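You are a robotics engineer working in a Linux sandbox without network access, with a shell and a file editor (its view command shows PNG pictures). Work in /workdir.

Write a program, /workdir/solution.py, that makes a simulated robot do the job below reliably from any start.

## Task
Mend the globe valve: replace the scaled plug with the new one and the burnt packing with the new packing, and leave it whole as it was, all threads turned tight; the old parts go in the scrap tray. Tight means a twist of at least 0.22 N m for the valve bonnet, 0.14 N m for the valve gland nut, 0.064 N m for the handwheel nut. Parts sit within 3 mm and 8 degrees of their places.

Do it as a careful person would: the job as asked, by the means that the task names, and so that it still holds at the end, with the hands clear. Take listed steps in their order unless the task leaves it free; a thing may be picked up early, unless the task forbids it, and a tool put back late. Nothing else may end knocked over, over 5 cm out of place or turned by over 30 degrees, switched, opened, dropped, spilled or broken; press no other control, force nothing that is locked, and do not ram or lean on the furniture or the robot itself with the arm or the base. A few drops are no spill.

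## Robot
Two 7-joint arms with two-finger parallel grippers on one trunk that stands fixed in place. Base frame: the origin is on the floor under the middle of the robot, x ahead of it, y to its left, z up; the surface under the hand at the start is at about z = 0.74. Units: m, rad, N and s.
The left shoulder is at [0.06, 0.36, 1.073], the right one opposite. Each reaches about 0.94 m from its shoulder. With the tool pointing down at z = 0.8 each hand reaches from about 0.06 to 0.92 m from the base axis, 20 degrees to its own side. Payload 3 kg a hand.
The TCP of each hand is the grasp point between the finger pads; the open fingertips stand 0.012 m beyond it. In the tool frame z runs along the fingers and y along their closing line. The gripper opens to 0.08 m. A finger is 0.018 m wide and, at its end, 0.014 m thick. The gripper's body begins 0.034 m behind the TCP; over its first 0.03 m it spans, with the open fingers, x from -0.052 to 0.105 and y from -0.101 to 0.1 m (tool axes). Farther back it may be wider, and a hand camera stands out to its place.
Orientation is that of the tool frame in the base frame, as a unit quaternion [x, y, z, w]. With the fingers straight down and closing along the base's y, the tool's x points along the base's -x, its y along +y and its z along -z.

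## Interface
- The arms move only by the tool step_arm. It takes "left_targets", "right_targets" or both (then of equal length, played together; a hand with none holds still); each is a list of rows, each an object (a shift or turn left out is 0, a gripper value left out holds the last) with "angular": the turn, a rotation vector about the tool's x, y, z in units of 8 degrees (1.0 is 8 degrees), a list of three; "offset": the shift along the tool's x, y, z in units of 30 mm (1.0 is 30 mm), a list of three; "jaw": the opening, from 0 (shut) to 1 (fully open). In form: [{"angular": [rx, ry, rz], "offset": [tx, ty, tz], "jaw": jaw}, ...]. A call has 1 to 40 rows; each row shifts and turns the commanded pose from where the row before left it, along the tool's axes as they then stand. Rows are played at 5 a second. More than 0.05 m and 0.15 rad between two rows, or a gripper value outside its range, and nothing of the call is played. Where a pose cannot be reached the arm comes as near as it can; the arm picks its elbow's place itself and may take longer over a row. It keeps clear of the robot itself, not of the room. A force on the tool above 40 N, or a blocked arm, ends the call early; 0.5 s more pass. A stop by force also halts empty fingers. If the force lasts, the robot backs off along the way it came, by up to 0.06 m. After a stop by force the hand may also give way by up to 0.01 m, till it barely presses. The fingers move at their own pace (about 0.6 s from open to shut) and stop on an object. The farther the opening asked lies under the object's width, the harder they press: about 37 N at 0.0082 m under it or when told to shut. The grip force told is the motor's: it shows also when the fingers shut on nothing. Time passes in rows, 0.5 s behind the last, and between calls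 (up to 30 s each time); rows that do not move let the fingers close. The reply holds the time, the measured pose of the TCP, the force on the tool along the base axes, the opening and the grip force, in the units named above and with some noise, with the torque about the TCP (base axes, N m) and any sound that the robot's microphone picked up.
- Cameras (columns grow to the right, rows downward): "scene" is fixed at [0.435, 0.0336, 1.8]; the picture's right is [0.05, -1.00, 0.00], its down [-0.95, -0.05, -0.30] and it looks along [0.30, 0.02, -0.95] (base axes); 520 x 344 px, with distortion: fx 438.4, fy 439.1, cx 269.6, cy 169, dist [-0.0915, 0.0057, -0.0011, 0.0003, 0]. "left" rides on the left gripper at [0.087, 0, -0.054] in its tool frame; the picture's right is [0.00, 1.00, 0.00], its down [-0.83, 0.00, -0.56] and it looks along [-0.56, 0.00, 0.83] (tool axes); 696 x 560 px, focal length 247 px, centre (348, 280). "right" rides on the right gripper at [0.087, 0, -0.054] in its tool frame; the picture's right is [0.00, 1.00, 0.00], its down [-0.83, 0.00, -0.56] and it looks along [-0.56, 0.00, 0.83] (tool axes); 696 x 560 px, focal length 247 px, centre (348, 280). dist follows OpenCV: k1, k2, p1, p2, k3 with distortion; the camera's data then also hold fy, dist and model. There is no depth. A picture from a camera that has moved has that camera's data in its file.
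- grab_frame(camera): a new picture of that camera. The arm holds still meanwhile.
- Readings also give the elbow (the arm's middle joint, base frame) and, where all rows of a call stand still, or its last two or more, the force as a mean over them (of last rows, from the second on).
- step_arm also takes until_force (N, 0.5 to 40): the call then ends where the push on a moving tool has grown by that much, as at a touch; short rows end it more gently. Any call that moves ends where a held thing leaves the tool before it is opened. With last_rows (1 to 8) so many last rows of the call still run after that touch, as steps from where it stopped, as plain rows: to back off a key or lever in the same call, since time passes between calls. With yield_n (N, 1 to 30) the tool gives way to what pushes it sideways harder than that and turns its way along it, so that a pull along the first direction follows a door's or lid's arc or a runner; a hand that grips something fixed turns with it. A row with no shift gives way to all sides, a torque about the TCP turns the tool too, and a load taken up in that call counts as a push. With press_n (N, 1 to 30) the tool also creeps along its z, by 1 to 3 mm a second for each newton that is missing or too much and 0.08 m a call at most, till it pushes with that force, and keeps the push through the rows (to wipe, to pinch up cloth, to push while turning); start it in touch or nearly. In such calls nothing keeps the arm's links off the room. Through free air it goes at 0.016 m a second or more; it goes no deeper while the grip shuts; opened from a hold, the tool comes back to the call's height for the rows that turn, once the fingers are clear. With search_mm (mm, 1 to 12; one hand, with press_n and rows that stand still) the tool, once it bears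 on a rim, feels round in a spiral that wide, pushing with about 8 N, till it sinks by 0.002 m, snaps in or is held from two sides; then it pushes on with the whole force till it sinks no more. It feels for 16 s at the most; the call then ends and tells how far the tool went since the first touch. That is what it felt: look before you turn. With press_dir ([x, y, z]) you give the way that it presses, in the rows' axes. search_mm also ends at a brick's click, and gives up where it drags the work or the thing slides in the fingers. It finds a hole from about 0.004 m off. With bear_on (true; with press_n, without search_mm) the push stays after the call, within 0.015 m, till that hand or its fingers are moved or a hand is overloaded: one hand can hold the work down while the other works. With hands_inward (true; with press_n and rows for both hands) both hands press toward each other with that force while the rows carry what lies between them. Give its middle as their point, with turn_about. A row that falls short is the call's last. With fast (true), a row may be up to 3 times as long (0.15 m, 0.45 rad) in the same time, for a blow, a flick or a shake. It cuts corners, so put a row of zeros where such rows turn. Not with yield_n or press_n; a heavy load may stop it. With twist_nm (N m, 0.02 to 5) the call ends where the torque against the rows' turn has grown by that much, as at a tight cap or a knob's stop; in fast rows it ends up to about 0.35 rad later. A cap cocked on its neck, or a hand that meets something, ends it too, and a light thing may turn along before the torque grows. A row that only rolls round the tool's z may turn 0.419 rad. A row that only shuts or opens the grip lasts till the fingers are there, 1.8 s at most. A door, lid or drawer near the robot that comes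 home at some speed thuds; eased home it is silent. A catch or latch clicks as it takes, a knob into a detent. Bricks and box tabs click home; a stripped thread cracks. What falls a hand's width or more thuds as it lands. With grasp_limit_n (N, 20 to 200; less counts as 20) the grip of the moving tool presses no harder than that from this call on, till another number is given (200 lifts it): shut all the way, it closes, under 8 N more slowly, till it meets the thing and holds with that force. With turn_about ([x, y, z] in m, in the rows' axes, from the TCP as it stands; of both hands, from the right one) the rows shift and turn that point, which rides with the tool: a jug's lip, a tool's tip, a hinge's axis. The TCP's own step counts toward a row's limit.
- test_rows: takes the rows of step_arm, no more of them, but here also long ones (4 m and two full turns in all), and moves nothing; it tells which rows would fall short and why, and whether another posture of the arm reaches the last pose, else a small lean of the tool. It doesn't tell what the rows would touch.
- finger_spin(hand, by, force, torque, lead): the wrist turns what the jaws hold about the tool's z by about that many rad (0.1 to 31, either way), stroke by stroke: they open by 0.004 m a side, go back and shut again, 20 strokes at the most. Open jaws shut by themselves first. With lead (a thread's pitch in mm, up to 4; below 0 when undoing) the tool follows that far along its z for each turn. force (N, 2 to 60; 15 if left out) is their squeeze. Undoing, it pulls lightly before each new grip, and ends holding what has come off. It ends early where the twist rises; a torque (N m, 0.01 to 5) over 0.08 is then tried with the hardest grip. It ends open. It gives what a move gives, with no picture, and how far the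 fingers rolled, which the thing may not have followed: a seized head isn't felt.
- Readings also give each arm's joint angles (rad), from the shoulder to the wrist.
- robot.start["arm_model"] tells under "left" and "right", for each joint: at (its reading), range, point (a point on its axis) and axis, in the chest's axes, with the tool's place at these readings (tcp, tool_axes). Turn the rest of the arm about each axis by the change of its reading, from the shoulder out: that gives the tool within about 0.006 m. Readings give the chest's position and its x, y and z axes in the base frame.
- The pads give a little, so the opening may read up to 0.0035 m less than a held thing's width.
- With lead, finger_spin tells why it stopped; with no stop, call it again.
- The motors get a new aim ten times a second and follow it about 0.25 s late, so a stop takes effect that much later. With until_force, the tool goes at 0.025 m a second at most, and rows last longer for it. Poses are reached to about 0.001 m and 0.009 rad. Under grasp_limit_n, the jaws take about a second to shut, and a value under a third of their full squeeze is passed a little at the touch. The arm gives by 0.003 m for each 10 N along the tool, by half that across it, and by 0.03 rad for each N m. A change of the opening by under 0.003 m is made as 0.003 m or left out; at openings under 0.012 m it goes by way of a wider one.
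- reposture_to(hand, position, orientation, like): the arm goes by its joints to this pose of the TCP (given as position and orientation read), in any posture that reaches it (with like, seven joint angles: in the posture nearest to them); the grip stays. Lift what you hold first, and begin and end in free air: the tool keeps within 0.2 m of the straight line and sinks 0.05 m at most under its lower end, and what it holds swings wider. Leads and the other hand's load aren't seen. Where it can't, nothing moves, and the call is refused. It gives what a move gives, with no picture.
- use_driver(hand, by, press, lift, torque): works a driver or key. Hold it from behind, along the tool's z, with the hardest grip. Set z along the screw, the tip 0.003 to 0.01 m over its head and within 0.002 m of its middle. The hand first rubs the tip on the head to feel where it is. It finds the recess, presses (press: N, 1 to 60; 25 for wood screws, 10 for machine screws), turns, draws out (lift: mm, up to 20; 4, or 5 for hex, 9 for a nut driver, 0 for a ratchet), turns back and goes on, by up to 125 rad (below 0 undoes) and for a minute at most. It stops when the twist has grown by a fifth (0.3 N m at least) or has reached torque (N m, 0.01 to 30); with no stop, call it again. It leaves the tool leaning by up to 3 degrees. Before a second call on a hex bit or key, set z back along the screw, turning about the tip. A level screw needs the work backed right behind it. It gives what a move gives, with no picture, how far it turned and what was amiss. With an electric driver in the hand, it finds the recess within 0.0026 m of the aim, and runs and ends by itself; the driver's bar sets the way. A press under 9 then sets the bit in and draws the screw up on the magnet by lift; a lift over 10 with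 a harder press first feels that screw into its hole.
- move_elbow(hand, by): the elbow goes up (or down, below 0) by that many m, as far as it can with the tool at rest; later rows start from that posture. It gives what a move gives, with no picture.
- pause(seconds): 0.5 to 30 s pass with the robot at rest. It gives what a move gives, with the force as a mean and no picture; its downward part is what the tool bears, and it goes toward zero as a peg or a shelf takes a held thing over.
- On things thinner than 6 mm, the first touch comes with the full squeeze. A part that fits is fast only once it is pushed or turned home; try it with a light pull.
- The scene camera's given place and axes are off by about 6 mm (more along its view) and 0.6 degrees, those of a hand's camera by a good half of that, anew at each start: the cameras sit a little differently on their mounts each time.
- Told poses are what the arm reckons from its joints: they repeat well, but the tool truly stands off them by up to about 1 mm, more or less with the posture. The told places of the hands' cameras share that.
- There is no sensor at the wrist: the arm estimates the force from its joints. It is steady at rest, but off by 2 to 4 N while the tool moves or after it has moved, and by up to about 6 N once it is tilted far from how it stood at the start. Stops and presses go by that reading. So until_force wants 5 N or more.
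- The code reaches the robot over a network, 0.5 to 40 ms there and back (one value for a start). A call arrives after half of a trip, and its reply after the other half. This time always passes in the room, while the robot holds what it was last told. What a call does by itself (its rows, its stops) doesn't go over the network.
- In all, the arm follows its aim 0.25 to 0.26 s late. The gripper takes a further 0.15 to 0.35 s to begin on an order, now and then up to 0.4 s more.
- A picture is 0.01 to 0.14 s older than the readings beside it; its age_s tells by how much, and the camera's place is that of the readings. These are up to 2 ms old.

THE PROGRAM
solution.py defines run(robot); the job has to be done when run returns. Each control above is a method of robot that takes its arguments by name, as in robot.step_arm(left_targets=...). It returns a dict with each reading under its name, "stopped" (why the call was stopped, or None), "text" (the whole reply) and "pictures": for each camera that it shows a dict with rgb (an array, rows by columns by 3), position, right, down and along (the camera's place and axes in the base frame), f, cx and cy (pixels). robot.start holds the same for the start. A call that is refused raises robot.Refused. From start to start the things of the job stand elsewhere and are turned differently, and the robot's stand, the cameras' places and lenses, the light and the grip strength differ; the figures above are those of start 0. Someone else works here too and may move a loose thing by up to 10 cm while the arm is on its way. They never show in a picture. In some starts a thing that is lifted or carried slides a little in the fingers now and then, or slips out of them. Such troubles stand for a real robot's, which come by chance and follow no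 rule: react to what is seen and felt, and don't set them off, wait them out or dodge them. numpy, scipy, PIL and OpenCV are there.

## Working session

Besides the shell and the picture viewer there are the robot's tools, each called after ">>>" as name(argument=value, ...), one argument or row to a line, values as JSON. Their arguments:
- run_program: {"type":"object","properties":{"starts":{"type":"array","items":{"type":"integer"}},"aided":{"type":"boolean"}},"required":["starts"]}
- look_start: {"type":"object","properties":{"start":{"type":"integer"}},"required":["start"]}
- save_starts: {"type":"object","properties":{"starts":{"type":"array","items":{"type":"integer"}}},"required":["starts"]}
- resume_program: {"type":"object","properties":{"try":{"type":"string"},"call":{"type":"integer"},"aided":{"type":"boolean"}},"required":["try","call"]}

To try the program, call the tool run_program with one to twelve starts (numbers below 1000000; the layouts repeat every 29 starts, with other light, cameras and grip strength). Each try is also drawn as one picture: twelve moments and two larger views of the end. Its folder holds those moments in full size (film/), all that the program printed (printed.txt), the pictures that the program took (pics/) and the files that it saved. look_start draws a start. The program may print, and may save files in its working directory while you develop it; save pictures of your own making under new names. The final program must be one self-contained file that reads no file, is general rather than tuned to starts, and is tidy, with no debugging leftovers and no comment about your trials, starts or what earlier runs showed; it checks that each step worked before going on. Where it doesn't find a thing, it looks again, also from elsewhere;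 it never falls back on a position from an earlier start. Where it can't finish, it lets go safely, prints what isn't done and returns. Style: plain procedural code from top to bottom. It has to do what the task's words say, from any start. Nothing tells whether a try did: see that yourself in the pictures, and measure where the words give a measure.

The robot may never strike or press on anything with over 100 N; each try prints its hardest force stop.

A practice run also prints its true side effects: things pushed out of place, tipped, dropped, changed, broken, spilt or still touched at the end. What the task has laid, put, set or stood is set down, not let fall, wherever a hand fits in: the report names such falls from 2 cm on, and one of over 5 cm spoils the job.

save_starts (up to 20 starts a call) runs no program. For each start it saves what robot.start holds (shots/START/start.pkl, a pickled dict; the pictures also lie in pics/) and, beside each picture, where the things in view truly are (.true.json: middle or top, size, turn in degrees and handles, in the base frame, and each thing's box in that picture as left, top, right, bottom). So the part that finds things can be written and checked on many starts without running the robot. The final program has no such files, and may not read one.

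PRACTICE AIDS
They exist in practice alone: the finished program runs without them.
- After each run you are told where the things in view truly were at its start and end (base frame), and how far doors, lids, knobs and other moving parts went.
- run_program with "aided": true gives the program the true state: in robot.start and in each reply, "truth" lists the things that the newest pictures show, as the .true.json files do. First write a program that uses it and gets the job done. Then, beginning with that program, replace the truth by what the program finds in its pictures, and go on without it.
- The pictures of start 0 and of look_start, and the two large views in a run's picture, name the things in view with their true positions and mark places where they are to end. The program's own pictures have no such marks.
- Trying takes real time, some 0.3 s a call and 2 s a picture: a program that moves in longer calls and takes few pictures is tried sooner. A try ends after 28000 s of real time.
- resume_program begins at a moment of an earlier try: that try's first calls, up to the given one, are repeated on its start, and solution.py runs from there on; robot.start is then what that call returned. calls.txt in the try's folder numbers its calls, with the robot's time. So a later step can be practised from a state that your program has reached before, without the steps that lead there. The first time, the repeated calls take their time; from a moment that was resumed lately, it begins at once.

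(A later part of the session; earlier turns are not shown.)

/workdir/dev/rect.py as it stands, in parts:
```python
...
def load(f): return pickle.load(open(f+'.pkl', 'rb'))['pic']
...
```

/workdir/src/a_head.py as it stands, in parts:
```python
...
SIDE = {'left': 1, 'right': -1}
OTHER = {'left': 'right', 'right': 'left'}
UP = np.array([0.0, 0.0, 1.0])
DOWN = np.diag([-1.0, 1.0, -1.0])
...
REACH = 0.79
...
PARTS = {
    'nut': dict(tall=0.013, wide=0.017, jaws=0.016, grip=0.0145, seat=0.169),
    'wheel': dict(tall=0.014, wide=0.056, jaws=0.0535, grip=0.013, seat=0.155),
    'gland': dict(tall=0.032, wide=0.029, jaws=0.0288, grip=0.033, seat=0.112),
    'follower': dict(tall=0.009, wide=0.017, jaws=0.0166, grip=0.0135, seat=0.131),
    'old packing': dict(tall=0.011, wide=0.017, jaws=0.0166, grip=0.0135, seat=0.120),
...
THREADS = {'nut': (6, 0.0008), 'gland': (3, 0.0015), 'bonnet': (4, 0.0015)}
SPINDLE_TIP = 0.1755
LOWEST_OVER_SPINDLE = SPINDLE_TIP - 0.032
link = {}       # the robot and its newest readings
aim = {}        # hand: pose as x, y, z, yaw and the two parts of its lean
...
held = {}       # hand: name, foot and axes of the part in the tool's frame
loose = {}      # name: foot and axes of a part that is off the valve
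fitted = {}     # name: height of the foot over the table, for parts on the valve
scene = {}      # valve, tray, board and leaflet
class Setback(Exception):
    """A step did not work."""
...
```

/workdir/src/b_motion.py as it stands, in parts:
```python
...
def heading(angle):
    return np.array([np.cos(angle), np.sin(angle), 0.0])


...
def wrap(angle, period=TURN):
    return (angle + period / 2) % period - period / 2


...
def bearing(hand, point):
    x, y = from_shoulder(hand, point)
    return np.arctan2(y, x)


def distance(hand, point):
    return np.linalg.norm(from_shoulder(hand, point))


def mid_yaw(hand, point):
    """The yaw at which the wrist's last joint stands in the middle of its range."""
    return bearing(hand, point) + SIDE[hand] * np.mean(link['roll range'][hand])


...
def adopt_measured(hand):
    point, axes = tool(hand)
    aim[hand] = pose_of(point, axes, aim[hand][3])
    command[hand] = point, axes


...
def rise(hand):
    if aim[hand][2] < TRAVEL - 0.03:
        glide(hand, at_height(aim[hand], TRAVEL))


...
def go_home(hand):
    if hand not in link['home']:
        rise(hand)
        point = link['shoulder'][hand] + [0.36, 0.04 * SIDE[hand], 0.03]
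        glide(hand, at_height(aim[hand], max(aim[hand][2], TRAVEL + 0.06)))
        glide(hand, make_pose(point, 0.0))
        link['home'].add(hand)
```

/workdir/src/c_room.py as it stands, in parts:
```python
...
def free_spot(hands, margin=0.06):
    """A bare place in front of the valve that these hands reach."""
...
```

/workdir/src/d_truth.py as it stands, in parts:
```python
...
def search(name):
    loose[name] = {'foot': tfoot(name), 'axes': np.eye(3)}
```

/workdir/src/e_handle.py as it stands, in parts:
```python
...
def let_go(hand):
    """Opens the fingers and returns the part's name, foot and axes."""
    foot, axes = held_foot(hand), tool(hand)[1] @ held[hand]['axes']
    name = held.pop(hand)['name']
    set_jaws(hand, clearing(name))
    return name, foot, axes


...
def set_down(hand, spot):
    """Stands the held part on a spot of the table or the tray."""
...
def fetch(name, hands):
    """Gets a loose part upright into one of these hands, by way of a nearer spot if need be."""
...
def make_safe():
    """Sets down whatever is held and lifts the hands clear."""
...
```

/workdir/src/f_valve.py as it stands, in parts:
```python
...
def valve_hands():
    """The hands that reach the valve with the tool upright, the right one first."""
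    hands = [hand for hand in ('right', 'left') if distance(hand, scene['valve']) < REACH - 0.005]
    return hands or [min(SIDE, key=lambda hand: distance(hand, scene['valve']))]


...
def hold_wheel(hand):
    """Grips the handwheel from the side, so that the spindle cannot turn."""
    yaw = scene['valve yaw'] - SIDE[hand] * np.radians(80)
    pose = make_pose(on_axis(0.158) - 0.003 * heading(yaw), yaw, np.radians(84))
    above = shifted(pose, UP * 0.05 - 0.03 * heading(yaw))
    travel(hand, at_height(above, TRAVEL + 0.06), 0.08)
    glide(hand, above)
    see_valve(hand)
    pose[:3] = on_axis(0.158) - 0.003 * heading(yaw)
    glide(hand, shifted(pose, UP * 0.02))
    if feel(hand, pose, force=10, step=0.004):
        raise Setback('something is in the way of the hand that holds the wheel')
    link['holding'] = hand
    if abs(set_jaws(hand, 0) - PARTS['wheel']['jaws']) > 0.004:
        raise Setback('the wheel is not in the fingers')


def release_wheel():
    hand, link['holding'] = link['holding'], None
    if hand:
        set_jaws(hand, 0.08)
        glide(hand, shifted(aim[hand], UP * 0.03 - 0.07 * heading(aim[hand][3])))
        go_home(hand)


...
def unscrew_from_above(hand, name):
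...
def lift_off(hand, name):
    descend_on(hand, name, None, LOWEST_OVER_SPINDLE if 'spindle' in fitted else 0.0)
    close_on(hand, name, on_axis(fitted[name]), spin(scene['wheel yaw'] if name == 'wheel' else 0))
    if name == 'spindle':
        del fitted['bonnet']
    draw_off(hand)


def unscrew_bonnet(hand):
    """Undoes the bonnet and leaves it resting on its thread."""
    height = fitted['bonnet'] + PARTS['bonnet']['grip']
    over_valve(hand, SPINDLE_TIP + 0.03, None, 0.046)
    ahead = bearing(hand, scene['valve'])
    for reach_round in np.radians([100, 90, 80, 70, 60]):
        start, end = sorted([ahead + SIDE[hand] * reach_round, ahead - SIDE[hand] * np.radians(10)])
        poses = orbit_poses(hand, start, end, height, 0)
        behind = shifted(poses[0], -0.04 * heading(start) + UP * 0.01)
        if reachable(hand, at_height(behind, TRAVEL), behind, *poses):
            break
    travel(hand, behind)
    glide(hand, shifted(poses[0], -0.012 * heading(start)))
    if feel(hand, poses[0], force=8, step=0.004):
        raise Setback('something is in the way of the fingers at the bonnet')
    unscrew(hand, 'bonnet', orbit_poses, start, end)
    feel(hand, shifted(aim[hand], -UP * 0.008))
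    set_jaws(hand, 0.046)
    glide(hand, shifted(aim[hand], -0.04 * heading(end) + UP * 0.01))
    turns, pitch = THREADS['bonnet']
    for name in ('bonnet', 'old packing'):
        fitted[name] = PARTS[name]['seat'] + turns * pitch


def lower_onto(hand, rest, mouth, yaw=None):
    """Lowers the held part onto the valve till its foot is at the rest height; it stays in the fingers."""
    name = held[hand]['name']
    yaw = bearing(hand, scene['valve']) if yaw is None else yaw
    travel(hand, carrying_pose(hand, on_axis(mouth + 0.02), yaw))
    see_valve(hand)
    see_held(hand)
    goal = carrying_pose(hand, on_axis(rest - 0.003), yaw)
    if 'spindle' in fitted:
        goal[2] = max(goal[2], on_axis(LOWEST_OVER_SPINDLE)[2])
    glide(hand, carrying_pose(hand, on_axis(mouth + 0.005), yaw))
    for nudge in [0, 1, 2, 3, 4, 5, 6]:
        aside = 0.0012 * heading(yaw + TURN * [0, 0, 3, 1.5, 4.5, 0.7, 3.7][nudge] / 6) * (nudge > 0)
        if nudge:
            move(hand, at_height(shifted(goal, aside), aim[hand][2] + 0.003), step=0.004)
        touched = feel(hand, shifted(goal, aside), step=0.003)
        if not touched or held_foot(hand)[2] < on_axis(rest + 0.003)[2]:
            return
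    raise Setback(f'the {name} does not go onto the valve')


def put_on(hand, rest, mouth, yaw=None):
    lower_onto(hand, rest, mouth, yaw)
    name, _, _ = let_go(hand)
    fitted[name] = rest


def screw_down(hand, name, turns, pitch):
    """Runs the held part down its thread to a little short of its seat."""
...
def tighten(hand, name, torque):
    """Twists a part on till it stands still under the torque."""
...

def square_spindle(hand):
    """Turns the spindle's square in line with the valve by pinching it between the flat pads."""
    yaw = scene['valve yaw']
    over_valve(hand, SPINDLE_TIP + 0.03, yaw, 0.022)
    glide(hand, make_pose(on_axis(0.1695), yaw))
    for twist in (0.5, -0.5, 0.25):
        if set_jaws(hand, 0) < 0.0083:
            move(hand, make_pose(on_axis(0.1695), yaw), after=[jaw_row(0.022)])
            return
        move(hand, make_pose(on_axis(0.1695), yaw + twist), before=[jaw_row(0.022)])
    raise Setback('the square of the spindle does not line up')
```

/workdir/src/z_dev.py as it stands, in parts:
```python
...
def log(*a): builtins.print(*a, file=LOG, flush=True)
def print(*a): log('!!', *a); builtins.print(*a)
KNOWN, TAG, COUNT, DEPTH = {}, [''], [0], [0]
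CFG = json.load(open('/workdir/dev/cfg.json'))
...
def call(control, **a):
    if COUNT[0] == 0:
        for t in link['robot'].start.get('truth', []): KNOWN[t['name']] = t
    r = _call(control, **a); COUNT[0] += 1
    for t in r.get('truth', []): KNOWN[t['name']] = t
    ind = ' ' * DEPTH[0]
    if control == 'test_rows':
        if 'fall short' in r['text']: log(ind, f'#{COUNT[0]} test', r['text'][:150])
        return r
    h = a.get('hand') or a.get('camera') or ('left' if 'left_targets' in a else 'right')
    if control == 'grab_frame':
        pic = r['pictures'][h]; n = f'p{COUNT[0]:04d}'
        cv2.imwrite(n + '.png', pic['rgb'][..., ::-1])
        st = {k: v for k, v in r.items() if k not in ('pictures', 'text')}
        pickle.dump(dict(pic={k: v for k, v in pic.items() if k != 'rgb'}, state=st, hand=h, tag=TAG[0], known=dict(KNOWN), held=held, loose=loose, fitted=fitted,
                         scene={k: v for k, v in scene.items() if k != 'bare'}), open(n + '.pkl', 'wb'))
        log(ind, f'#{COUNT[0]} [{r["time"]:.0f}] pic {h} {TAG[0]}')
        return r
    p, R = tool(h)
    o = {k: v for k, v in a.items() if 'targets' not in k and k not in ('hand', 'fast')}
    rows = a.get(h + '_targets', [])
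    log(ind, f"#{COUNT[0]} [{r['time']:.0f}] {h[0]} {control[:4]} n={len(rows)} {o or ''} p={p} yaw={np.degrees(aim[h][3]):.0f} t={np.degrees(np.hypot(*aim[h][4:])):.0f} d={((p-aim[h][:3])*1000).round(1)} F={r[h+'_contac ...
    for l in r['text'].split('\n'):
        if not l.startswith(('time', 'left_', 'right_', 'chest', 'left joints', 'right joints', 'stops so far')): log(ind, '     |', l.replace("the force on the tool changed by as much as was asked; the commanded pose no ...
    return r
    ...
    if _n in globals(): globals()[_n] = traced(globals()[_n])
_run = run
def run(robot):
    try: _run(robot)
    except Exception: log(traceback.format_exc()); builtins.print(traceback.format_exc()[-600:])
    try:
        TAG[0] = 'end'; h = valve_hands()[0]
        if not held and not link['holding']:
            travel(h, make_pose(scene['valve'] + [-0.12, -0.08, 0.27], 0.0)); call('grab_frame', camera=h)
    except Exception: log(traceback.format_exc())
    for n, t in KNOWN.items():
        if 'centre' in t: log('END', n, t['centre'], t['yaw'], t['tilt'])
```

```bash
cd /workdir/src; cat > g_job.py <<'E'


# ---------------------------------------------------------------- the job

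def on_valve(name):
    """Whether a part is on the valve; one that has gone astray is looked for first."""
    if loose.get(name, {}).get('lost'):
        search(name)
    return name in fitted


def park(hand):
    set_down(hand, free_spot([hand]))


def remove(name):
    hand = valve_hands()[0]
    if on_valve(name):
        if name == 'nut':
            hold_wheel(OTHER[hand])
        if name in THREADS:
            unscrew_from_above(hand, name)
        else:
            lift_off(hand, name)
        park(hand)
    release_wheel()


def scrap(name, end):
    """Takes an old part off the valve and sets it down in one end of the tray."""
    middle, yaw, _ = scene['tray']
    spot = middle + 0.02 * end * heading(yaw) + UP * 0.004
    carriers = [hand for hand in ('right', 'left') if distance(hand, spot) < REACH]
    if on_valve(name):
        hand = ([hand for hand in valve_hands() if hand in carriers] + valve_hands())[0]
        lift_off(hand, name)
        if hand not in carriers:
            set_down(hand, free_spot(SIDE))
    if name in loose:
        hand = fetch(name, carriers)
    set_down(hand, spot)


def refit(name, raised, mouth):
    """Puts a part on the valve that needs no turning."""
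    if not on_valve(name):
        hand = fetch(name, valve_hands())
        yaw = bearing(hand, scene['valve'])
        if name == 'wheel':
            spokes = DOWN @ held[hand]['axes'][:, 0]
            yaw += wrap(scene['valve yaw'] - np.arctan2(spokes[1], spokes[0]) - yaw, np.pi / 2)
        lower_onto(hand, PARTS[name]['seat'] + raised, mouth, yaw)
        let_go(hand)
        fitted[name] = PARTS[name]['seat'] + raised
    if name == 'spindle':
        fitted['bonnet'] = PARTS['bonnet']['seat'] + BONNET_LIFT


def screw_on(name, raised, turns, torque):
    hand = valve_hands()[0]
    if name == 'nut':
        hold_wheel(OTHER[hand])
    fetch(name, [hand])
    lower_onto(hand, PARTS[name]['seat'] + raised, SPINDLE_TIP, mid_yaw(hand, scene['valve']) + 2.3)
    screw_down(hand, name, turns, THREADS[name][1])
    tighten(hand, name, torque)
    for part in fitted:
        fitted[part] = PARTS[part]['seat']
    rise(hand)


def persist(task, step, *arguments):
    """Carries out one step of the job, and begins it again after a setback."""
    for _ in range(4):
        try:
            return step(*arguments)
        except Setback as setback:
            print(f'Setback while trying to {task}: {setback}')
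            make_safe()
    raise Setback(f'could not {task}')


def mend():
    persist('find the valve and its spares', survey)
    persist('take off the handwheel nut', remove, 'nut')
    persist('take off the handwheel', remove, 'wheel')
    persist('take off the gland nut', remove, 'gland')
    persist('take off the gland follower', remove, 'follower')
    persist('undo the bonnet', unscrew_bonnet)
    persist('scrap the burnt packing', scrap, 'old packing', 1)
    persist('lift out the bonnet and the spindle', remove, 'spindle')
    persist('scrap the scaled plug', scrap, 'old plug', -1)
    persist('fit the new plug', refit, 'new plug', 0, 0.082)
    persist('fit the spindle and the bonnet', refit, 'spindle', 0, 0.118)
    persist('fit the new packing', refit, 'new packing', BONNET_LIFT, SPINDLE_TIP)
    persist('fit the gland follower', refit, 'follower', BONNET_LIFT, SPINDLE_TIP)
    persist('tighten the gland nut and the bonnet', screw_on, 'gland', 0.0113, 7, 0.33)
    persist('line up the spindle', square_spindle)
    persist('fit the handwheel', refit, 'wheel', 0, SPINDLE_TIP)
    persist('tighten the handwheel nut', screw_on, 'nut', 0.006, 6, 0.13)


def run(robot):
    start = robot.start
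    chest, chest_axes = np.array(start['chest position']), np.array(start['chest axes'])
    link.update(robot=robot, readings=start, home=set(), holding=None)
    link['shoulder'] = {hand: chest + start['arm_model'][hand]['point'][0] @ chest_axes for hand in SIDE}
    link['roll range'] = {hand: start['arm_model'][hand]['range'][6] for hand in SIDE}
    for hand in SIDE:
        aim[hand] = np.zeros(6)
        adopt_measured(hand)
    fitted.update({name: part['seat'] for name, part in PARTS.items() if 'new' not in name})
    try:
        mend()
        go_home(valve_hands()[0])
        release_wheel()
    except Setback as setback:
        print(f'Not done: {setback}')
E
python - <<'E'
import re
p='f_valve.py'; s=open(p).read()
s=s.replace('''def unscrew_bonnet(hand):
    """Undoes the bonnet and leaves it resting on its thread."""
''','''def unscrew_bonnet():
    """Undoes the bonnet and leaves it resting on its thread."""
    hand = valve_hands()[0]
''')
s=s.replace('''    turns, pitch = THREADS['bonnet']
    for name in ('bonnet', 'old packing'):
        fitted[name] = PARTS[name]['seat'] + turns * pitch
''','''    for name in ('bonnet', 'old packing'):
        fitted[name] = PARTS[name]['seat'] + BONNET_LIFT
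''')
s=s.replace('''def square_spindle(hand):''','''def square_spindle():''').replace('''    yaw = scene['valve yaw']
    over_valve''','''    hand, yaw = valve_hands()[0], scene['valve yaw']
    over_valve''')
s=re.sub(r'def put_on.*?\n\n\n','',s,flags=re.S)
s=s.replace('''    """Grips the handwheel from the side, so that the spindle cannot turn."""
''','''    """Grips the handwheel from the side, so that the spindle cannot turn."""
    if link['holding'] == hand:
        return
''')
s=s.replace("def lower_onto(hand, rest, mouth, yaw=None):","def lower_onto(hand, rest, mouth, yaw):").replace('''    name = held[hand]['name']
    yaw = bearing(hand, scene['valve']) if yaw is None else yaw
''','''    name = held[hand]['name']
''').replace("scene['wheel yaw'] if","scene['valve yaw'] if")
open(p,'w').write(s)
p='a_head.py'; s=open(p).read()
s=s.replace("SPINDLE_TIP = ","BONNET_LIFT = 0.006\nSPINDLE_TIP = ")
open(p,'w').write(s)
p='z_dev.py'; s=open(p).read()
s=s.replace("st = {k: v for k, v in r.items() if k not in ('pictures', 'text')}","st = {k: v for k, v in link['readings'].items() if k not in ('pictures', 'text', 'arm_model', 'truth')}")
s=s.replace('[{r["time"]:.0f}] pic','pic')
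s=s.replace('''_run = run
''','''_persist = persist
STEP = [0]
def persist(task, step, *a):
    STEP[0] += 1
    res = CFG.get('resume')
    if res:
        k = CFG['step']
        if STEP[0] < k: return
        if STEP[0] == k:
            st = pickle.load(open(f'/workdir/runs/{res}/state{k}.pkl', 'rb'))
            for n in ('aim', 'command', 'held', 'loose', 'fitted', 'scene', 'KNOWN'): globals()[n].clear(); globals()[n].update(st[n])
            link.update(st['link']); COUNT[0] = st['count']
    if STEP[0] > CFG.get('last', 99): return
    st = {n: globals()[n] for n in ('aim', 'command', 'held', 'loose', 'fitted', 'scene', 'KNOWN')}
    st.update(link={k: v for k, v in link.items() if k not in ('robot', 'readings')}, count=COUNT[0])
    pickle.dump(st, open(f'state{STEP[0]}.pkl', 'wb'))
    log(f"=== step {STEP[0]} {task} call={COUNT[0]} t={link['readings']['time']:.0f}")
    return _persist(task, step, *a)
_run = run
''').replace('''    try: _run(robot)''','''    if 'arm_model' not in robot.start:
        s0 = pickle.load(open('/workdir/shots/0/start.pkl', 'rb'))
        robot.start['arm_model'] = s0['arm_model']
    try: _run(robot)''').replace("builtins.print(traceback.format_exc()[-600:])","builtins.print(traceback.format_exc()[-150:])")
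open(p,'w').write(s)
E
cd ..; cat > dev/build.sh <<'E'
cd /workdir/src
case "$1" in
truth) cat a_head.py b_motion.py c_room.py d_truth.py e_handle.py f_valve.py g_job.py z_dev.py > ../solution.py;;
dev) cat a_head.py b_motion.py c_room.py d_see.py d_find.py e_handle.py f_valve.py g_job.py z_dev.py > ../solution.py;;
final) cat a_head.py b_motion.py c_room.py d_see.py d_find.py e_handle.py f_valve.py g_job.py > ../solution.py;;
esac
python -m pyflakes ../solution.py 2>/dev/null | head; python -c "import ast;ast.parse(open('../solution.py').read())"
E
cat > dev/sum.sh <<'E'
cd /workdir; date; for d in runs/$1_*; do echo == $d $(grep "=== step" $d/log.txt | sed 's/=== step \([0-9]*\).* t=/\1:/' | tr '\n' ' '); grep -n "!!\|Error\|@@" $d/log.txt | head -${2:-12} | cut -c1-200; done
E
sh dev/build.sh truth; python -m pyflakes --version
```

```text
python3.13: No module named pyflakes
```

>>> run_program(
  starts=[1,3],
  aided=true,
)

```text
start 1: the program ran to its end; ended at 1118 s after 435 calls; force stops 0; side effects: globe wheel is still touched; picture: runs/030_start1/film.png
truly, at the start (base frame, m): new plug middle [0.574, 0.22, 0.774], turned 75.0 degrees; new packing middle [0.648, 0.367, 0.745], turned 31.0 degrees; red handwheel middle [0.635, -0.02, 0.9], turned -90.0 degrees; wheel washer middle [0.635, -0.02, 0.907], turned -90.0 degrees; valve bonnet middle [0.635, -0.02, 0.836], turned -90.0 degrees; valve gland nut middle [0.635, -0.02, 0.868], turned -90.0 degrees; handwheel nut middle [0.635, -0.02, 0.916], turned -90.0 degrees; globe scrap top [0.661, -0.273, 0.744], turned -114.0 degrees; scrap tray middle [0.661, -0.273, 0.751], turned -114.0 degrees; valve spares board middle [0.622, 0.217, 0.75], turned -85.0 degrees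; globe valve body middle [0.635, -0.02, 0.781], turned -90.0 degrees
truly, at the end (base frame, m): valve spindle middle [0.634, -0.02, 0.87], turned -159.0 degrees; red handwheel middle [0.423, 0.399, 1.1], turned -76.0 degrees; wheel washer middle [0.659, 0.115, 0.742], turned 122.0 degrees; valve bonnet middle [0.635, -0.021, 0.836], turned 139.0 degrees; valve gland nut middle [0.635, -0.021, 0.868], turned 42.0 degrees; handwheel nut middle [0.634, -0.02, 0.919], turned 143.0 degrees; scaled plug middle [0.669, -0.255, 0.769], turned -111.0 degrees; burnt packing middle [0.654, -0.292, 0.749], turned -43.0 degrees; globe scrap top [0.661, -0.273, 0.744], turned -114.0 degrees; globe valve body middle [0.635, -0.021, 0.781], turned 50.0 degrees; globe valve leaflet middle [0.886, -0.049, 0.873], turned -84.0 degrees; valve spares board middle [0.622, 0.217, 0.75], turned -85.0 degrees; scrap tray middle [0.661, -0.273, 0.751], turned -114.0 degrees
Setback while trying to tighten the handwheel nut: the nut does not get tight
Setback while trying to tighten the handwheel nut: the nut does not get tight
Again: no way to take hold of the nut
Again: no way to take hold of the nut
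Again: no way to take hold of the nut
Again: no way to take hold of the nut
Again: no way to take hold of the nut
Again: no way to take hold of the nut
Again: no way to take hold of the nut
Setback while trying to tighten the handwheel nut: the nut could not be picked up
Again: no way to take hold of the nut
Again: no way to take hold of the nut
Again: no way to take hold of the nut
Again: no way to take hold of the nut
Again: no way to take hold of the nut
Again: no way to take hold of the nut
Again: no way to take hold of the nut
Setback while trying to tighten the handwheel nut: the nut could not be picked up
Not done: could not tighten the handwheel nut

start 3: the program crashed; ended at 1229 s after 497 calls; force stops 0; side effects: globe wheel is still touched; picture: runs/030_start3/film.png
truly, at the start (base frame, m): new plug middle [0.679, 0.36, 0.774], turned 156.0 degrees; new packing middle [0.908, 0.369, 0.745], turned 25.0 degrees; red handwheel middle [0.735, 0.08, 0.9], turned -90.0 degrees; wheel washer middle [0.735, 0.08, 0.907], turned -90.0 degrees; valve bonnet middle [0.735, 0.08, 0.836], turned -90.0 degrees; valve gland nut middle [0.735, 0.08, 0.868], turned -90.0 degrees; handwheel nut middle [0.735, 0.08, 0.916], turned -90.0 degrees; globe scrap top [0.745, -0.167, 0.744], turned -54.0 degrees; scrap tray middle [0.745, -0.167, 0.751], turned -54.0 degrees
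truly, at the end (base frame, m): valve spindle middle [0.733, 0.084, 0.87], turned 47.0 degrees; red handwheel middle [0.42, -0.399, 1.101], turned -123.0 degrees; wheel washer middle [0.74, -0.065, 0.742], turned -49.0 degrees; valve bonnet middle [0.732, 0.084, 0.836], turned -77.0 degrees; valve gland nut middle [0.732, 0.084, 0.868], turned -162.0 degrees; handwheel nut middle [0.733, 0.084, 0.918], turned -19.0 degrees; scaled plug middle [0.733, -0.15, 0.769], turned -61.0 degrees; burnt packing middle [0.757, -0.182, 0.749], turned 173.0 degrees; globe scrap top [0.745, -0.167, 0.744], turned -54.0 degrees; globe valve body middle [0.732, 0.084, 0.781], turned -15.0 degrees; globe valve leaflet middle [0.987, 0.035, 0.873], turned -90.0 degrees; valve spares board middle [0.727, 0.316, 0.75], turned -95.0 degrees; scrap tray middle [0.745, -0.167, 0.751], turned -54.0 degrees; yellow duster middle [0.518, -0.645, 0.759], its own corners [[0.622, -0.724, 0.756], [0.555, -0.627, 0.743], [0.515, -0.489, 0.741], [0.435, -0.733, 0.741]], 35% lying open
Setback while trying to tighten the handwheel nut: the nut does not get tight
Setback while trying to tighten the handwheel nut: the nut does not get tight
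Again: no way to take hold of the nut
Again: no way to take hold of the nut
Again: no way to take hold of the nut
Again: no way to take hold of the nut
Again: no way to take hold of the nut
Again: no way to take hold of the nut
Again: no way to take hold of the nut
Setback while trying to tighten the handwheel nut: the nut could not be picked up
Again: no way to take hold of the nut
Again: no way to take hold of the nut
Again: no way to take hold of the nut
Again: no way to take hold of the nut
Again: no way to take hold of the nut
Again: no way to take hold of the nut
Again: no way to take hold of the nut
Setback while trying to tighten the handwheel nut: the nut could not be picked up
Not done: could not tighten the handwheel nut
Traceback (most recent call last):
  File "solution.py", line 961, in run
    if 'centre' in t: log('END', n, t['centre'], t['yaw'], t['tilt'])
                                                 ~^^^^^^^
KeyError: 'yaw'
```

```bash
sh /workdir/dev/sum.sh 030
```

```text
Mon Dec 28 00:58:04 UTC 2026
== runs/030_start1 1:0 2:13 3:106 4:123 5:181 6:198 7:295 8:316 9:335 10:354 11:374 12:393 13:418 14:441 15:570 16:575 17:594
276:@@ held new plug [ 0.4  0.  45.4] [-0.6  0.2 45.2] 0
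297:@@ held spindle [-0.1 -0.  65.7] [ 0.2 -0.3 65.8] 0
322:@@ held new packing [ 0.9  0.  12.9] [ 0.8  0.1 13. ] 0
346:@@ held follower [ 0.2  0.  13.2] [ 0.3  0.2 12.9] 0
367:@@ held gland [ 0.  -0.  33.3] [-0.4 -0.2 33.3] 0
427:@@ held wheel [-0.3  0.  12.9] [-0.  -0.2 13.2] 0
463:@@ held nut [-0.1 -0.  13. ] [-0.3  0.4 13.4] 0
504:!! Setback while trying to tighten the handwheel nut: the nut does not get tight
522:@@ held nut [ 0.2  0.  13.1] [0.1 0.5 9.3] 0
562:!! Setback while trying to tighten the handwheel nut: the nut does not get tight
568:!! Again: no way to take hold of the nut
571:!! Again: no way to take hold of the nut
== runs/030_start3 1:0 2:17 3:109 4:126 5:192 6:210 7:328 8:370 9:393 10:434 11:459 12:479 13:522 14:542 15:685 16:691 17:710
334:@@ held new plug [ 0.7 -0.  47.7] [ 1.  -0.2 48.1] 1
354:@@ held spindle [ 0.4 -0.  64.6] [ 0.1  0.2 65.3] 0
397:@@ held new packing [ 0.2 -0.  12.9] [ 0.9  0.  13.8] 0
419:@@ held follower [-0.2 -0.  12.8] [-0.8 -0.  14.1] 0
440:@@ held gland [ 0.5  0.  33.1] [ 0.5  0.1 33.4] 0
502:@@ held wheel [ 0.4 -0.  13. ] [ 0.9 -0.1 13.7] 0
538:@@ held nut [-0.   0.  12.8] [ 0.4  0.2 13.5] 0
576:!! Setback while trying to tighten the handwheel nut: the nut does not get tight
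594:@@ held nut [-0.5  0.  13.1] [-0.5  0.1  9.7] 0
633:!! Setback while trying to tighten the handwheel nut: the nut does not get tight
639:!! Again: no way to take hold of the nut
642:!! Again: no way to take hold of the nut
```

```bash
cd /workdir; sed -n 367,505p runs/030_start1/log.txt | cut -c1-210 | grep -v "pic right\|pic left" | sed 's/  */ /g' | head -150
```

```text
@@ held gland [ 0. -0. 33.3] [-0.4 -0.2 33.3] 0
 #302 [455] r step n=1 p=[ 0.6346 -0.0199 0.9543] yaw=207 t=0 d=[0.5 0.1 0.5] F=[-0.3, 0.5, -0.1] Mz=-0.1 w=0.0294 q7=-2.784
 #303 [460] r step n=21 {'until_force': 6} p=[ 0.6346 -0.0195 0.8967] yaw=207 t=0 d=[0.5 0.5 3.1] F=[-1.1, 2.3, 2.7] Mz=-0.06 w=0.0294 q7=-2.749
 | stopped in row 21 (right hand): touch
> screw_down right gland 7 0.0015 t=460
 #304 [463] r step n=12 p=[ 0.6342 -0.0195 0.8959] yaw=-52 t=0 d=[0.2 0.5 1.1] F=[-2.2, -0.4, 3.3] Mz=-0.07 w=0.0294 q7=1.401
 #305 [467] r step n=13 p=[ 0.634 -0.0198 0.8956] yaw=207 t=0 d=[0. 0.2 0.8] F=[-0.8, 0.1, 3.6] Mz=-0.1 w=0.0288 q7=-2.756
 #306 [470] r step n=12 p=[ 0.6343 -0.02 0.8945] yaw=-52 t=0 d=[0.3 0. 0.8] F=[-0.4, 0.1, 2.2] Mz=-0.15 w=0.0288 q7=1.412
 #307 [474] r step n=13 p=[ 0.6345 -0.0196 0.8948] yaw=207 t=0 d=[0.5 0.4 1.1] F=[1.2, 1.6, 2.5] Mz=-0.15 w=0.0294 q7=-2.758
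 #308 [477] r step n=12 p=[ 0.634 -0.0192 0.8939] yaw=-52 t=0 d=[0. 0.8 1.2] F=[-1.0, 1.0, 3.4] Mz=-0.29 w=0.0294 q7=1.403
 #309 [481] r step n=13 p=[ 0.6343 -0.0198 0.8928] yaw=207 t=0 d=[0.3 0.2 0.1] F=[-0.2, 0.1, 0.6] Mz=0.06 w=0.0294 q7=-2.754
 #310 [484] r step n=12 p=[ 0.6342 -0.0199 0.8921] yaw=-52 t=0 d=[0.2 0.1 0.5] F=[-0.7, 0.9, 0.3] Mz=-0.26 w=0.0294 q7=1.405
 #311 [488] r step n=13 p=[ 0.634 -0.02 0.8918] yaw=207 t=0 d=[0. 0. 0.2] F=[-0.5, 1.0, 1.1] Mz=-0.11 w=0.0288 q7=-2.761
 #312 [491] r step n=12 p=[ 0.6343 -0.0198 0.8906] yaw=-52 t=0 d=[0.3 0.2 0.1] F=[-1.2, -0.3, 1.0] Mz=-0.16 w=0.0288 q7=1.4
 #313 [494] r step n=13 p=[ 0.634 -0.0198 0.8907] yaw=207 t=0 d=[0. 0.2 0.2] F=[-0.3, 1.2, 0.6] Mz=-0.08 w=0.0294 q7=-2.749
 #314 [497] r step n=12 p=[ 0.6343 -0.0199 0.8898] yaw=-52 t=0 d=[0.3 0.1 0.4] F=[-1.4, -0.5, 0.2] Mz=-0.13 w=0.0294 q7=1.414
 #315 [502] r step n=13 p=[ 0.6335 -0.0198 0.8896] yaw=207 t=0 d=[-0.5 0.2 0.2] F=[-0.3, -0.5, 2.7] Mz=-0.23 w=0.0294 q7=-2.751
 #316 [504] r step n=12 p=[ 0.6347 -0.0201 0.8886] yaw=-52 t=0 d=[ 0.7 -0.1 0.3] F=[-0.9, -0.6, 0.5] Mz=-0.22 w=0.0294 q7=1.401
 #317 [508] r step n=13 p=[ 0.6338 -0.0199 0.8885] yaw=207 t=0 d=[-0.2 0.1 0.2] F=[0.7, -1.0, 1.6] Mz=-0.24 w=0.0291 q7=-2.747
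 #318 [512] r step n=12 p=[ 0.6346 -0.0204 0.8874] yaw=-52 t=0 d=[ 0.6 -0.4 0.1] F=[-1.8, -0.2, 1.4] Mz=-0.23 w=0.0288 q7=1.395
 #319 [516] r step n=13 p=[ 0.6338 -0.0201 0.8871] yaw=207 t=0 d=[-0.2 -0.1 -0.2] F=[0.1, -0.5, -0.1] Mz=-0.03 w=0.0294 q7=-2.754
 #320 [519] r step n=12 p=[ 0.6345 -0.0202 0.886 ] yaw=-52 t=0 d=[ 0.5 -0.2 -0.2] F=[-1.0, 1.5, 1.3] Mz=0.04 w=0.0294 q7=1.395
 #321 [522] r step n=13 p=[ 0.6337 -0.0201 0.8862] yaw=207 t=0 d=[-0.3 -0.1 0. ] F=[0.2, 0.0, 0.6] Mz=-0.18 w=0.0294 q7=-2.754
 #322 [524] r step n=6 p=[ 0.6343 -0.0192 0.8857] yaw=75 t=0 d=[0.3 0.8 0.1] F=[1.4, 3.9, 1.7] Mz=-0.18 w=0.0294 q7=-0.642
 #323 [525] r step n=2 p=[ 0.6337 -0.0208 0.8858] yaw=78 t=0 d=[-0.3 -0.8 0.2] F=[0.8, 0.7, 0.4] Mz=-0.07 w=0.0413 q7=-0.684
> tighten right gland 0.33 t=525
 #324 [556] r fing n=0 {'by': 7, 'force': 30, 'torque': 0.33, 'lead': 1.5} p=[ 0.6339 -0.0199 0.8844] yaw=78 t=0 d=[-0.1 0.1 -1.2] F=[0.8, 0.5, 0.8] Mz=-0.03 w=0.0458 q7=-0.021
 | fingers rolled: 6.999
 | strokes: 4
 #325 [569] r fing n=0 {'by': 7, 'force': 30, 'torque': 0.33, 'lead': 1.5} p=[ 0.6339 -0.0198 0.8843] yaw=37 t=0 d=[ 0. 0.1 -0.1] F=[-1.1, -0.7, 0.5] Mz=-0.03 w=0.0448 q7=0.223
 | fingers rolled: 0.035
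 | strokes: 2
 | stopped: the twist at the wrist rose to the torque asked for
 #326 [570] r step n=2 p=[ 0.6343 -0.0202 0.9698] yaw=22 t=0 d=[ 0.4 -0.4 -0.2] F=[-0.6, 0.6, 0.8] Mz=-0.26 w=0.0448 q7=0.208
=== step 15 line up the spindle call=326 t=570
> square_spindle t=570
 #327 [571] r step n=3 p=[ 0.6342 -0.02 0.9693] yaw=0 t=0 d=[ 0.2 0. -0.7] F=[-0.3, -0.6, 0.4] Mz=-0.14 w=0.0218 q7=0.567
 #328 [572] r step n=1 p=[ 0.6339 -0.0199 0.9455] yaw=0 t=0 d=[-0.1 0.1 0. ] F=[-0.6, -1.8, 0.9] Mz=0.07 w=0.0218 q7=0.569
 #330 [573] r step n=1 p=[ 0.6339 -0.02 0.9094] yaw=0 t=0 d=[-0.1 0. -0.1] F=[0.0, 2.2, 1.3] Mz=-0.1 w=0.0218 q7=0.572
 #331 [574] r step n=1 p=[ 0.6338 -0.0201 0.9094] yaw=0 t=0 d=[-0.2 -0.1 -0.1] F=[-0.1, 2.0, 1.4] Mz=-0.09 w=0.0061 q7=0.572
 #332 [575] r step n=2 p=[ 0.6338 -0.0201 0.9094] yaw=0 t=0 d=[-0.2 -0.1 -0.1] F=[-0.1, 2.0, 1.6] Mz=-0.09 w=0.0221 q7=0.572
=== step 16 fit the handwheel call=332 t=575
> fetch wheel ['right', 'left'] t=575
 > pick_up right wheel t=575
 #334 [576] r step n=2 p=[ 0.6339 -0.0201 0.9695] yaw=0 t=0 d=[-0.1 -0.1 -0.5] F=[-1.0, 0.6, -0.3] Mz=-0.19 w=0.0221 q7=0.565
 #335 [578] r step n=3 p=[ 0.505 -0.1126 0.9698] yaw=44 t=0 d=[ 0. 0.4 -0.2] F=[1.1, 0.0, -1.2] Mz=-0.1 w=0.0717 q7=-0.258
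 #336 [579] r step n=3 p=[ 0.5048 -0.1129 0.8028] yaw=44 t=0 d=[-0.2 0.1 -0.2] F=[0.0, -0.2, -0.3] Mz=-0.03 w=0.0717 q7=-0.157
 #338 [580] r step n=1 p=[ 0.5048 -0.1127 0.7709] yaw=44 t=0 d=[-0.2 0.3 0.4] F=[0.3, 0.8, 0.9] Mz=-0.14 w=0.0717 q7=-0.138
 #339 [583] r step n=12 {'until_force': 6} p=[ 0.505 -0.1133 0.7523] yaw=44 t=0 d=[ 0. -0.3 4.3] F=[-0.2, 0.4, 1.7] Mz=-0.08 w=0.0717 q7=-0.129
 | stopped in row 12 (right hand): touch
 #340 [583] r step n=1 p=[ 0.5048 -0.1131 0.7533] yaw=44 t=0 d=[-0.2 -0.1 -0.2] F=[0.7, -0.1, 1.8] Mz=-0.16 w=0.0717 q7=-0.129
 #341 [585] r step n=1 p=[ 0.5048 -0.1132 0.7532] yaw=44 t=0 d=[-0.2 -0.2 -0.3] F=[0.9, 0.2, 1.9] Mz=-0.17 w=0.0534 q7=-0.129
 #342 [586] r step n=1 p=[ 0.5042 -0.114 0.7831] yaw=44 t=0 d=[-0.8 -1. -0.4] F=[-0.2, 0.4, 0.4] Mz=-0.21 w=0.0534 q7=-0.145
> lower_onto right 0.155 0.1755 0.5244660623052932 t=586
 #343 [587] r step n=5 p=[ 0.5049 -0.1126 0.9699] yaw=44 t=0 d=[-0.1 0.4 -0.1] F=[0.4, -0.1, 0.1] Mz=-0.24 w=0.0534 q7=-0.257
 #344 [588] r step n=4 p=[ 0.6337 -0.0204 0.97 ] yaw=30 t=0 d=[-0.1 -0.3 0. ] F=[-0.4, 0.3, 0.0] Mz=-0.05 w=0.0534 q7=0.075
 #345 [589] r step n=1 p=[ 0.6339 -0.0199 0.9492] yaw=30 t=0 d=[0.1 0.2 0.8] F=[-0.3, 0.4, 0.4] Mz=0.01 w=0.0534 q7=0.079
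@@ held wheel [-0.3 0. 12.9] [-0. -0.2 13.2] 0
 #347 [590] r step n=1 p=[ 0.6335 -0.0202 0.9337] yaw=30 t=0 d=[-0.3 -0.1 0.3] F=[-0.5, -1.3, 0.7] Mz=-0.11 w=0.0534 q7=0.082
 #348 [593] r step n=10 {'until_force': 6} p=[ 0.6341 -0.0198 0.9083] yaw=30 t=0 d=[0.3 0.3 3.4] F=[0.1, -0.7, 1.1] Mz=0.11 w=0.0534 q7=0.087
 | stopped in row 10 (right hand): touch
 #349 [594] r step n=1 p=[ 0.6341 -0.0198 0.9083] yaw=30 t=0 d=[0.3 0.3 0. ] F=[-0.1, -0.4, 0.6] Mz=0.11 w=0.0714 q7=0.087
=== step 17 tighten the handwheel nut call=349 t=594
> hold_wheel left t=594
 #350 [595] r step n=2 p=[ 0.6341 -0.0204 0.97 ] yaw=30 t=0 d=[ 0.3 -0.3 0. ] F=[-0.5, -0.3, -0.2] Mz=-0.02 w=0.0714 q7=0.075
 #351 [596] r step n=1 p=[ 0.6339 -0.0199 1.0295] yaw=30 t=0 d=[ 0.1 0.2 -0.5] F=[0.2, 0.1, 0.2] Mz=-0.06 w=0.0714 q7=0.065
 #352 [599] r step n=8 p=[ 0.421 -0.3997 1.1027] yaw=0 t=0 d=[ 1. 0.3 -0.3] F=[0.4, 0.1, 1.7] Mz=-0.18 w=0.0714 q7=-0.052
 #353 [602] l step n=8 p=[0.6286 0.0126 1.031 ] yaw=-80 t=84 d=[0.3 0.1 1. ] F=[1.3, -1.1, -4.4] Mz=-0.4 w=0.08 q7=-2.405
 #354 [604] l step n=2 p=[0.6286 0.0121 0.9487] yaw=-80 t=84 d=[ 0.3 -0.4 0.7] F=[2.3, -1.9, -3.2] Mz=-0.31 w=0.08 q7=-2.525
 #356 [605] l step n=1 p=[ 0.6342 -0.0172 0.918 ] yaw=-80 t=84 d=[ 0.7 -0.2 0. ] F=[1.6, -0.7, -6.7] Mz=-0.3 w=0.08 q7=-2.546
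 #357 [606] l step n=5 {'until_force': 10} p=[ 0.6338 -0.0172 0.8983] yaw=-80 t=84 d=[ 0.3 -0.2 0.3] F=[0.8, -0.6, -4.5] Mz=-0.33 w=0.08 q7=-2.571
 #358 [608] l step n=1 p=[ 0.6338 -0.0172 0.8984] yaw=-80 t=84 d=[ 0.3 -0.2 0.4] F=[0.7, -0.7, -4.4] Mz=-0.32 w=0.0547 q7=-2.569
> fetch nut ['right'] t=608
 #359 [609] l step n=2 p=[ 0.6336 -0.0172 0.9701] yaw=-80 t=84 d=[ 0.1 -0.2 0.1] F=[2.8, -1.2, -4.4] Mz=-0.66 w=0.0547 q7=-2.482
 #360 [610] l step n=1 p=[ 0.6332 -0.0177 1.0296] yaw=-80 t=84 d=[-0.3 -0.7 -0.4] F=[-0.3, 0.0, -3.7] Mz=-0.13 w=0.0547 q7=-2.396
 #361 [613] l step n=8 p=[0.4205 0.3996 1.1026] yaw=0 t=0 d=[ 0.7 -0.4 -0.4] F=[1.7, 0.6, 0.2] Mz=0.13 w=0.0547 q7=-0.031
 | heard: thud
 > pick_up right nut t=613
 #363 [615] r step n=7 p=[ 0.5055 -0.0436 0.9693] yaw=35 t=0 d=[ 0.5 1.4 -0.7] F=[-0.6, 0.8, -0.3] Mz=-0.12 w=0.0342 q7=0.035
 #364 [616] r step n=3 p=[ 0.5058 -0.0439 0.8055] yaw=35 t=0 d=[0.8 1.1 1. ] F=[0.1, -0.4, 1.2] Mz=-0.14 w=0.0342 q7=0.134
 #366 [617] r step n=1 p=[ 0.5058 -0.0448 0.7719] yaw=35 t=0 d=[0.8 0.2 0.2] F=[0.2, -0.3, 0.4] Mz=-0.03 w=0.0342 q7=0.155
 #367 [620] r step n=12 {'until_force': 6} p=[ 0.5058 -0.0444 0.7523] yaw=35 t=0 d=[0.8 0.6 4.3] F=[-0.3, 0.2, 1.6] Mz=-0.08 w=0.0342 q7=0.166
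 | stopped in row 12 (right hand): touch
 #368 [622] r step n=1 p=[ 0.5047 -0.0447 0.7532] yaw=35 t=0 d=[-0.3 0.3 -0.3] F=[0.5, 0.5, 1.4] Mz=-0.18 w=0.0342 q7=0.164
 #369 [623] r step n=1 p=[ 0.5047 -0.0447 0.7533] yaw=35 t=0 d=[-0.3 0.3 -0.2] F=[0.4, 0.6, 1.6] Mz=-0.18 w=0.0166 q7=0.164
 #370 [623] r step n=1 p=[ 0.5043 -0.0454 0.7831] yaw=35 t=0 d=[-0.7 -0.4 -0.4] F=[-0.6, 0.7, 0.1] Mz=-0.24 w=0.0166 q7=0.148
> lower_onto right 0.17500000000000002 0.1755 3.6201666939940256 t=623
 #371 [625] r step n=5 p=[ 0.5044 -0.0453 0.9702] yaw=35 t=0 d=[-0.6 -0.3 0.2] F=[-0.9, -0.2, -0.3] Mz=-0.19 w=0.0166 q7=0.031
 #372 [628] r step n=11 p=[ 0.634 -0.0204 0.9704] yaw=207 t=0 d=[-0.1 -0.4 0.4] F=[-0.4, 0.2, 0.7] Mz=-0.14 w=0.0166 q7=-2.883
 #373 [628] r step n=1 p=[ 0.634 -0.0195 0.9484] yaw=207 t=0 d=[-0.1 0.5 -0.1] F=[-1.0, 0.5, 0.2] Mz=0.0 w=0.0166 q7=-2.878
@@ held nut [-0.1 -0. 13. ] [-0.3 0.4 13.4] 0
 #375 [629] r step n=1 p=[ 0.6329 -0.0198 0.9338] yaw=207 t=0 d=[-1.2 0.2 0.3] F=[-1.4, 0.1, 0.5] Mz=-0.01 w=0.0166 q7=-2.869
 #376 [630] r step n=3 {'until_force': 6} p=[ 0.6345 -0.0199 0.9276] yaw=207 t=0 d=[0.4 0.1 2.6] F=[-0.8, -0.7, 1.8] Mz=-0.08 w=0.0166 q7=-2.868
 | stopped in row 3 (right hand): touch
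> screw_down right nut 6 0.0008 t=630
 #377 [633] r step n=12 p=[ 0.6342 -0.0197 0.9274] yaw=-59 t=0 d=[0.2 0.3 1.2] F=[-0.2, 0.5, 3.2] Mz=-0.15 w=0.0166 q7=1.478
 #378 [637] r step n=14 p=[ 0.6337 -0.0201 0.9262] yaw=207 t=0 d=[-0.3 -0.1 -0. ] F=[0.1, 0.4, 0.8] Mz=-0.13 w=0.017 q7=-2.848
 #379 [640] r step n=12 p=[ 0.6342 -0.0204 0.9261] yaw=-59 t=0 d=[ 0.2 -0.4 0.5] F=[-0.2, -0.3, 3.2] Mz=0.05 w=0.017 q7=1.478
 #380 [644] r step n=14 p=[ 0.6336 -0.0202 0.9259] yaw=207 t=0 d=[-0.4 -0.2 0.3] F=[0.2, 0.7, 2.5] Mz=-0.09 w=0.017 q7=-2.852
 #381 [647] r step n=12 p=[ 0.6339 -0.0203 0.9255] yaw=-59 t=0 d=[-0.1 -0.3 0.5] F=[-1.2, -0.2, 3.3] Mz=-0.11 w=0.017 q7=1.482
 #382 [651] r step n=14 p=[ 0.634 -0.0205 0.9248] yaw=207 t=0 d=[ 0. -0.5 -0.2] F=[-0.7, 0.9, 1.0] Mz=-0.25 w=0.0173 q7=-2.861
 #383 [654] r step n=12 p=[ 0.6341 -0.0199 0.9242] yaw=-59 t=0 d=[ 0.1 0.1 -0.2] F=[-0.1, 1.2, 0.9] Mz=-0.09 w=0.0173 q7=1.473
 #384 [658] r step n=14 p=[ 0.6338 -0.0201 0.9242] yaw=207 t=0 d=[-0.2 -0.1 -0.2] F=[1.3, 0.9, 0.1] Mz=-0.23 w=0.017 q7=-2.862
 #385 [661] r step n=12 p=[ 0.6341 -0.0202 0.9242] yaw=-59 t=0 d=[ 0.1 -0.2 0.4] F=[0.0, -0.5, 2.3] Mz=-0.17 w=0.017 q7=1.47
 #386 [665] r step n=14 p=[ 0.6338 -0.0203 0.9239] yaw=207 t=0 d=[-0.2 -0.3 0.1] F=[-1.5, 0.3, 0.4] Mz=-0.08 w=0.017 q7=-2.864
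 #387 [668] r step n=12 p=[ 0.6341 -0.02 0.9238] yaw=-59 t=0 d=[0.1 0. 0.5] F=[-0.2, 0.3, 4.3] Mz=-0.11 w=0.017 q7=1.477
 #388 [672] r step n=14 p=[ 0.6337 -0.02 0.9229] yaw=207 t=0 d=[-0.3 0. -0.4] F=[0.2, -0.1, 0.5] Mz=-0.11 w=0.0166 q7=-2.859
 #389 [675] r step n=12 p=[ 0.6339 -0.0203 0.9229] yaw=-59 t=0 d=[-0.1 -0.3 0.2] F=[-0.5, 0.0, 3.3] Mz=0.01 w=0.0166 q7=1.468
 #390 [679] r step n=14 p=[ 0.6335 -0.0199 0.922 ] yaw=207 t=0 d=[-0.5 0.1 -0.7] F=[-0.7, -0.1, 1.7] Mz=-0.05 w=0.016 q7=-2.857
 #391 [682] r step n=11 p=[ 0.6339 -0.0195 0.922 ] yaw=-36 t=0 d=[-0.1 0.5 -0.1] F=[-0.4, -0.6, 0.7] Mz=-0.02 w=0.016 q7=1.103
 #392 [684] r step n=6 p=[ 0.6336 -0.0194 0.922 ] yaw=74 t=0 d=[-0.4 0.6 -0.1] F=[-0.1, 0.6, 0.3] Mz=0.01 w=0.0282 q7=-0.705
> tighten right nut 0.13 t=684
 #393 [713] r fing n=0 {'by': 7, 'force': 30, 'torque': 0.13, 'lead': 0.8} p=[ 0.6344 -0.0193 0.9221] yaw=74 t=0 d=[ 0.4 0.7 -0. ] F=[0.0, 0.6, 0.9] Mz=-0.24 w=0.0282 q7=-0.002
 | fingers rolled: 6.999
 | strokes: 4
 #394 [742] r fing n=0 {'by': 7, 'force': 30, 'torque': 0.13, 'lead': 0.8} p=[ 0.6331 -0.0196 0.9214] yaw=33 t=0 d=[-1.3 -0.3 -0.7] F=[0.0, 1.2, 1.1] Mz=-0.09 w=0.0282 q7=0.656
 | fingers rolled: 6.999
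 | strokes: 4
 #395 [772] r fing n=0 {'by': 7, 'force': 30, 'torque': 0.13, 'lead': 0.8} p=[ 0.6328 -0.0196 0.9219] yaw=-8 t=0 d=[-0.3 0. 0.5] F=[0.8, -0.5, 0.5] Mz=-0.15 w=0.0282 q7=1.339
 | fingers rolled: 6.999
 | strokes: 4
 #396 [800] r fing n=0 {'by': 7, 'force': 30, 'torque': 0.13, 'lead': 0.8} p=[ 0.6343 -0.0206 0.9221] yaw=-49 t=0 d=[ 1.5 -1. 0.2] F=[-0.9, 1.3, 0.8] Mz=-0.26 w=0.0282 q7=1.993
 | fingers rolled: 6.999
 | strokes: 3
 #397 [838] r fing n=0 {'by': 7, 'force': 30, 'torque': 0.13, 'lead': 0.8} p=[ 0.634 -0.0201 0.9227] yaw=-90 t=0 d=[-0.3 0.5 0.6] F=[0.1, 0.8, 0.8] Mz=-0.12 w=0.0282 q7=-0.229
 | fingers rolled: 6.999
 | strokes: 4
 #398 [867] r fing n=0 {'by': 7, 'force': 30, 'torque': 0.13, 'lead': 0.8} p=[ 0.6341 -0.0197 0.9224] yaw=48 t=1 d=[ 0.1 0.4 -0.3] F=[-0.9, -0.7, -0.3] Mz=-0.06 w=0.0282 q7=0.456
 | fingers rolled: 6.999
 | strokes: 4
 < Setback tighten the nut does not get tight
!! Setback while trying to tighten the handwheel nut: the nut does not get tight
> make_safe t=867
```

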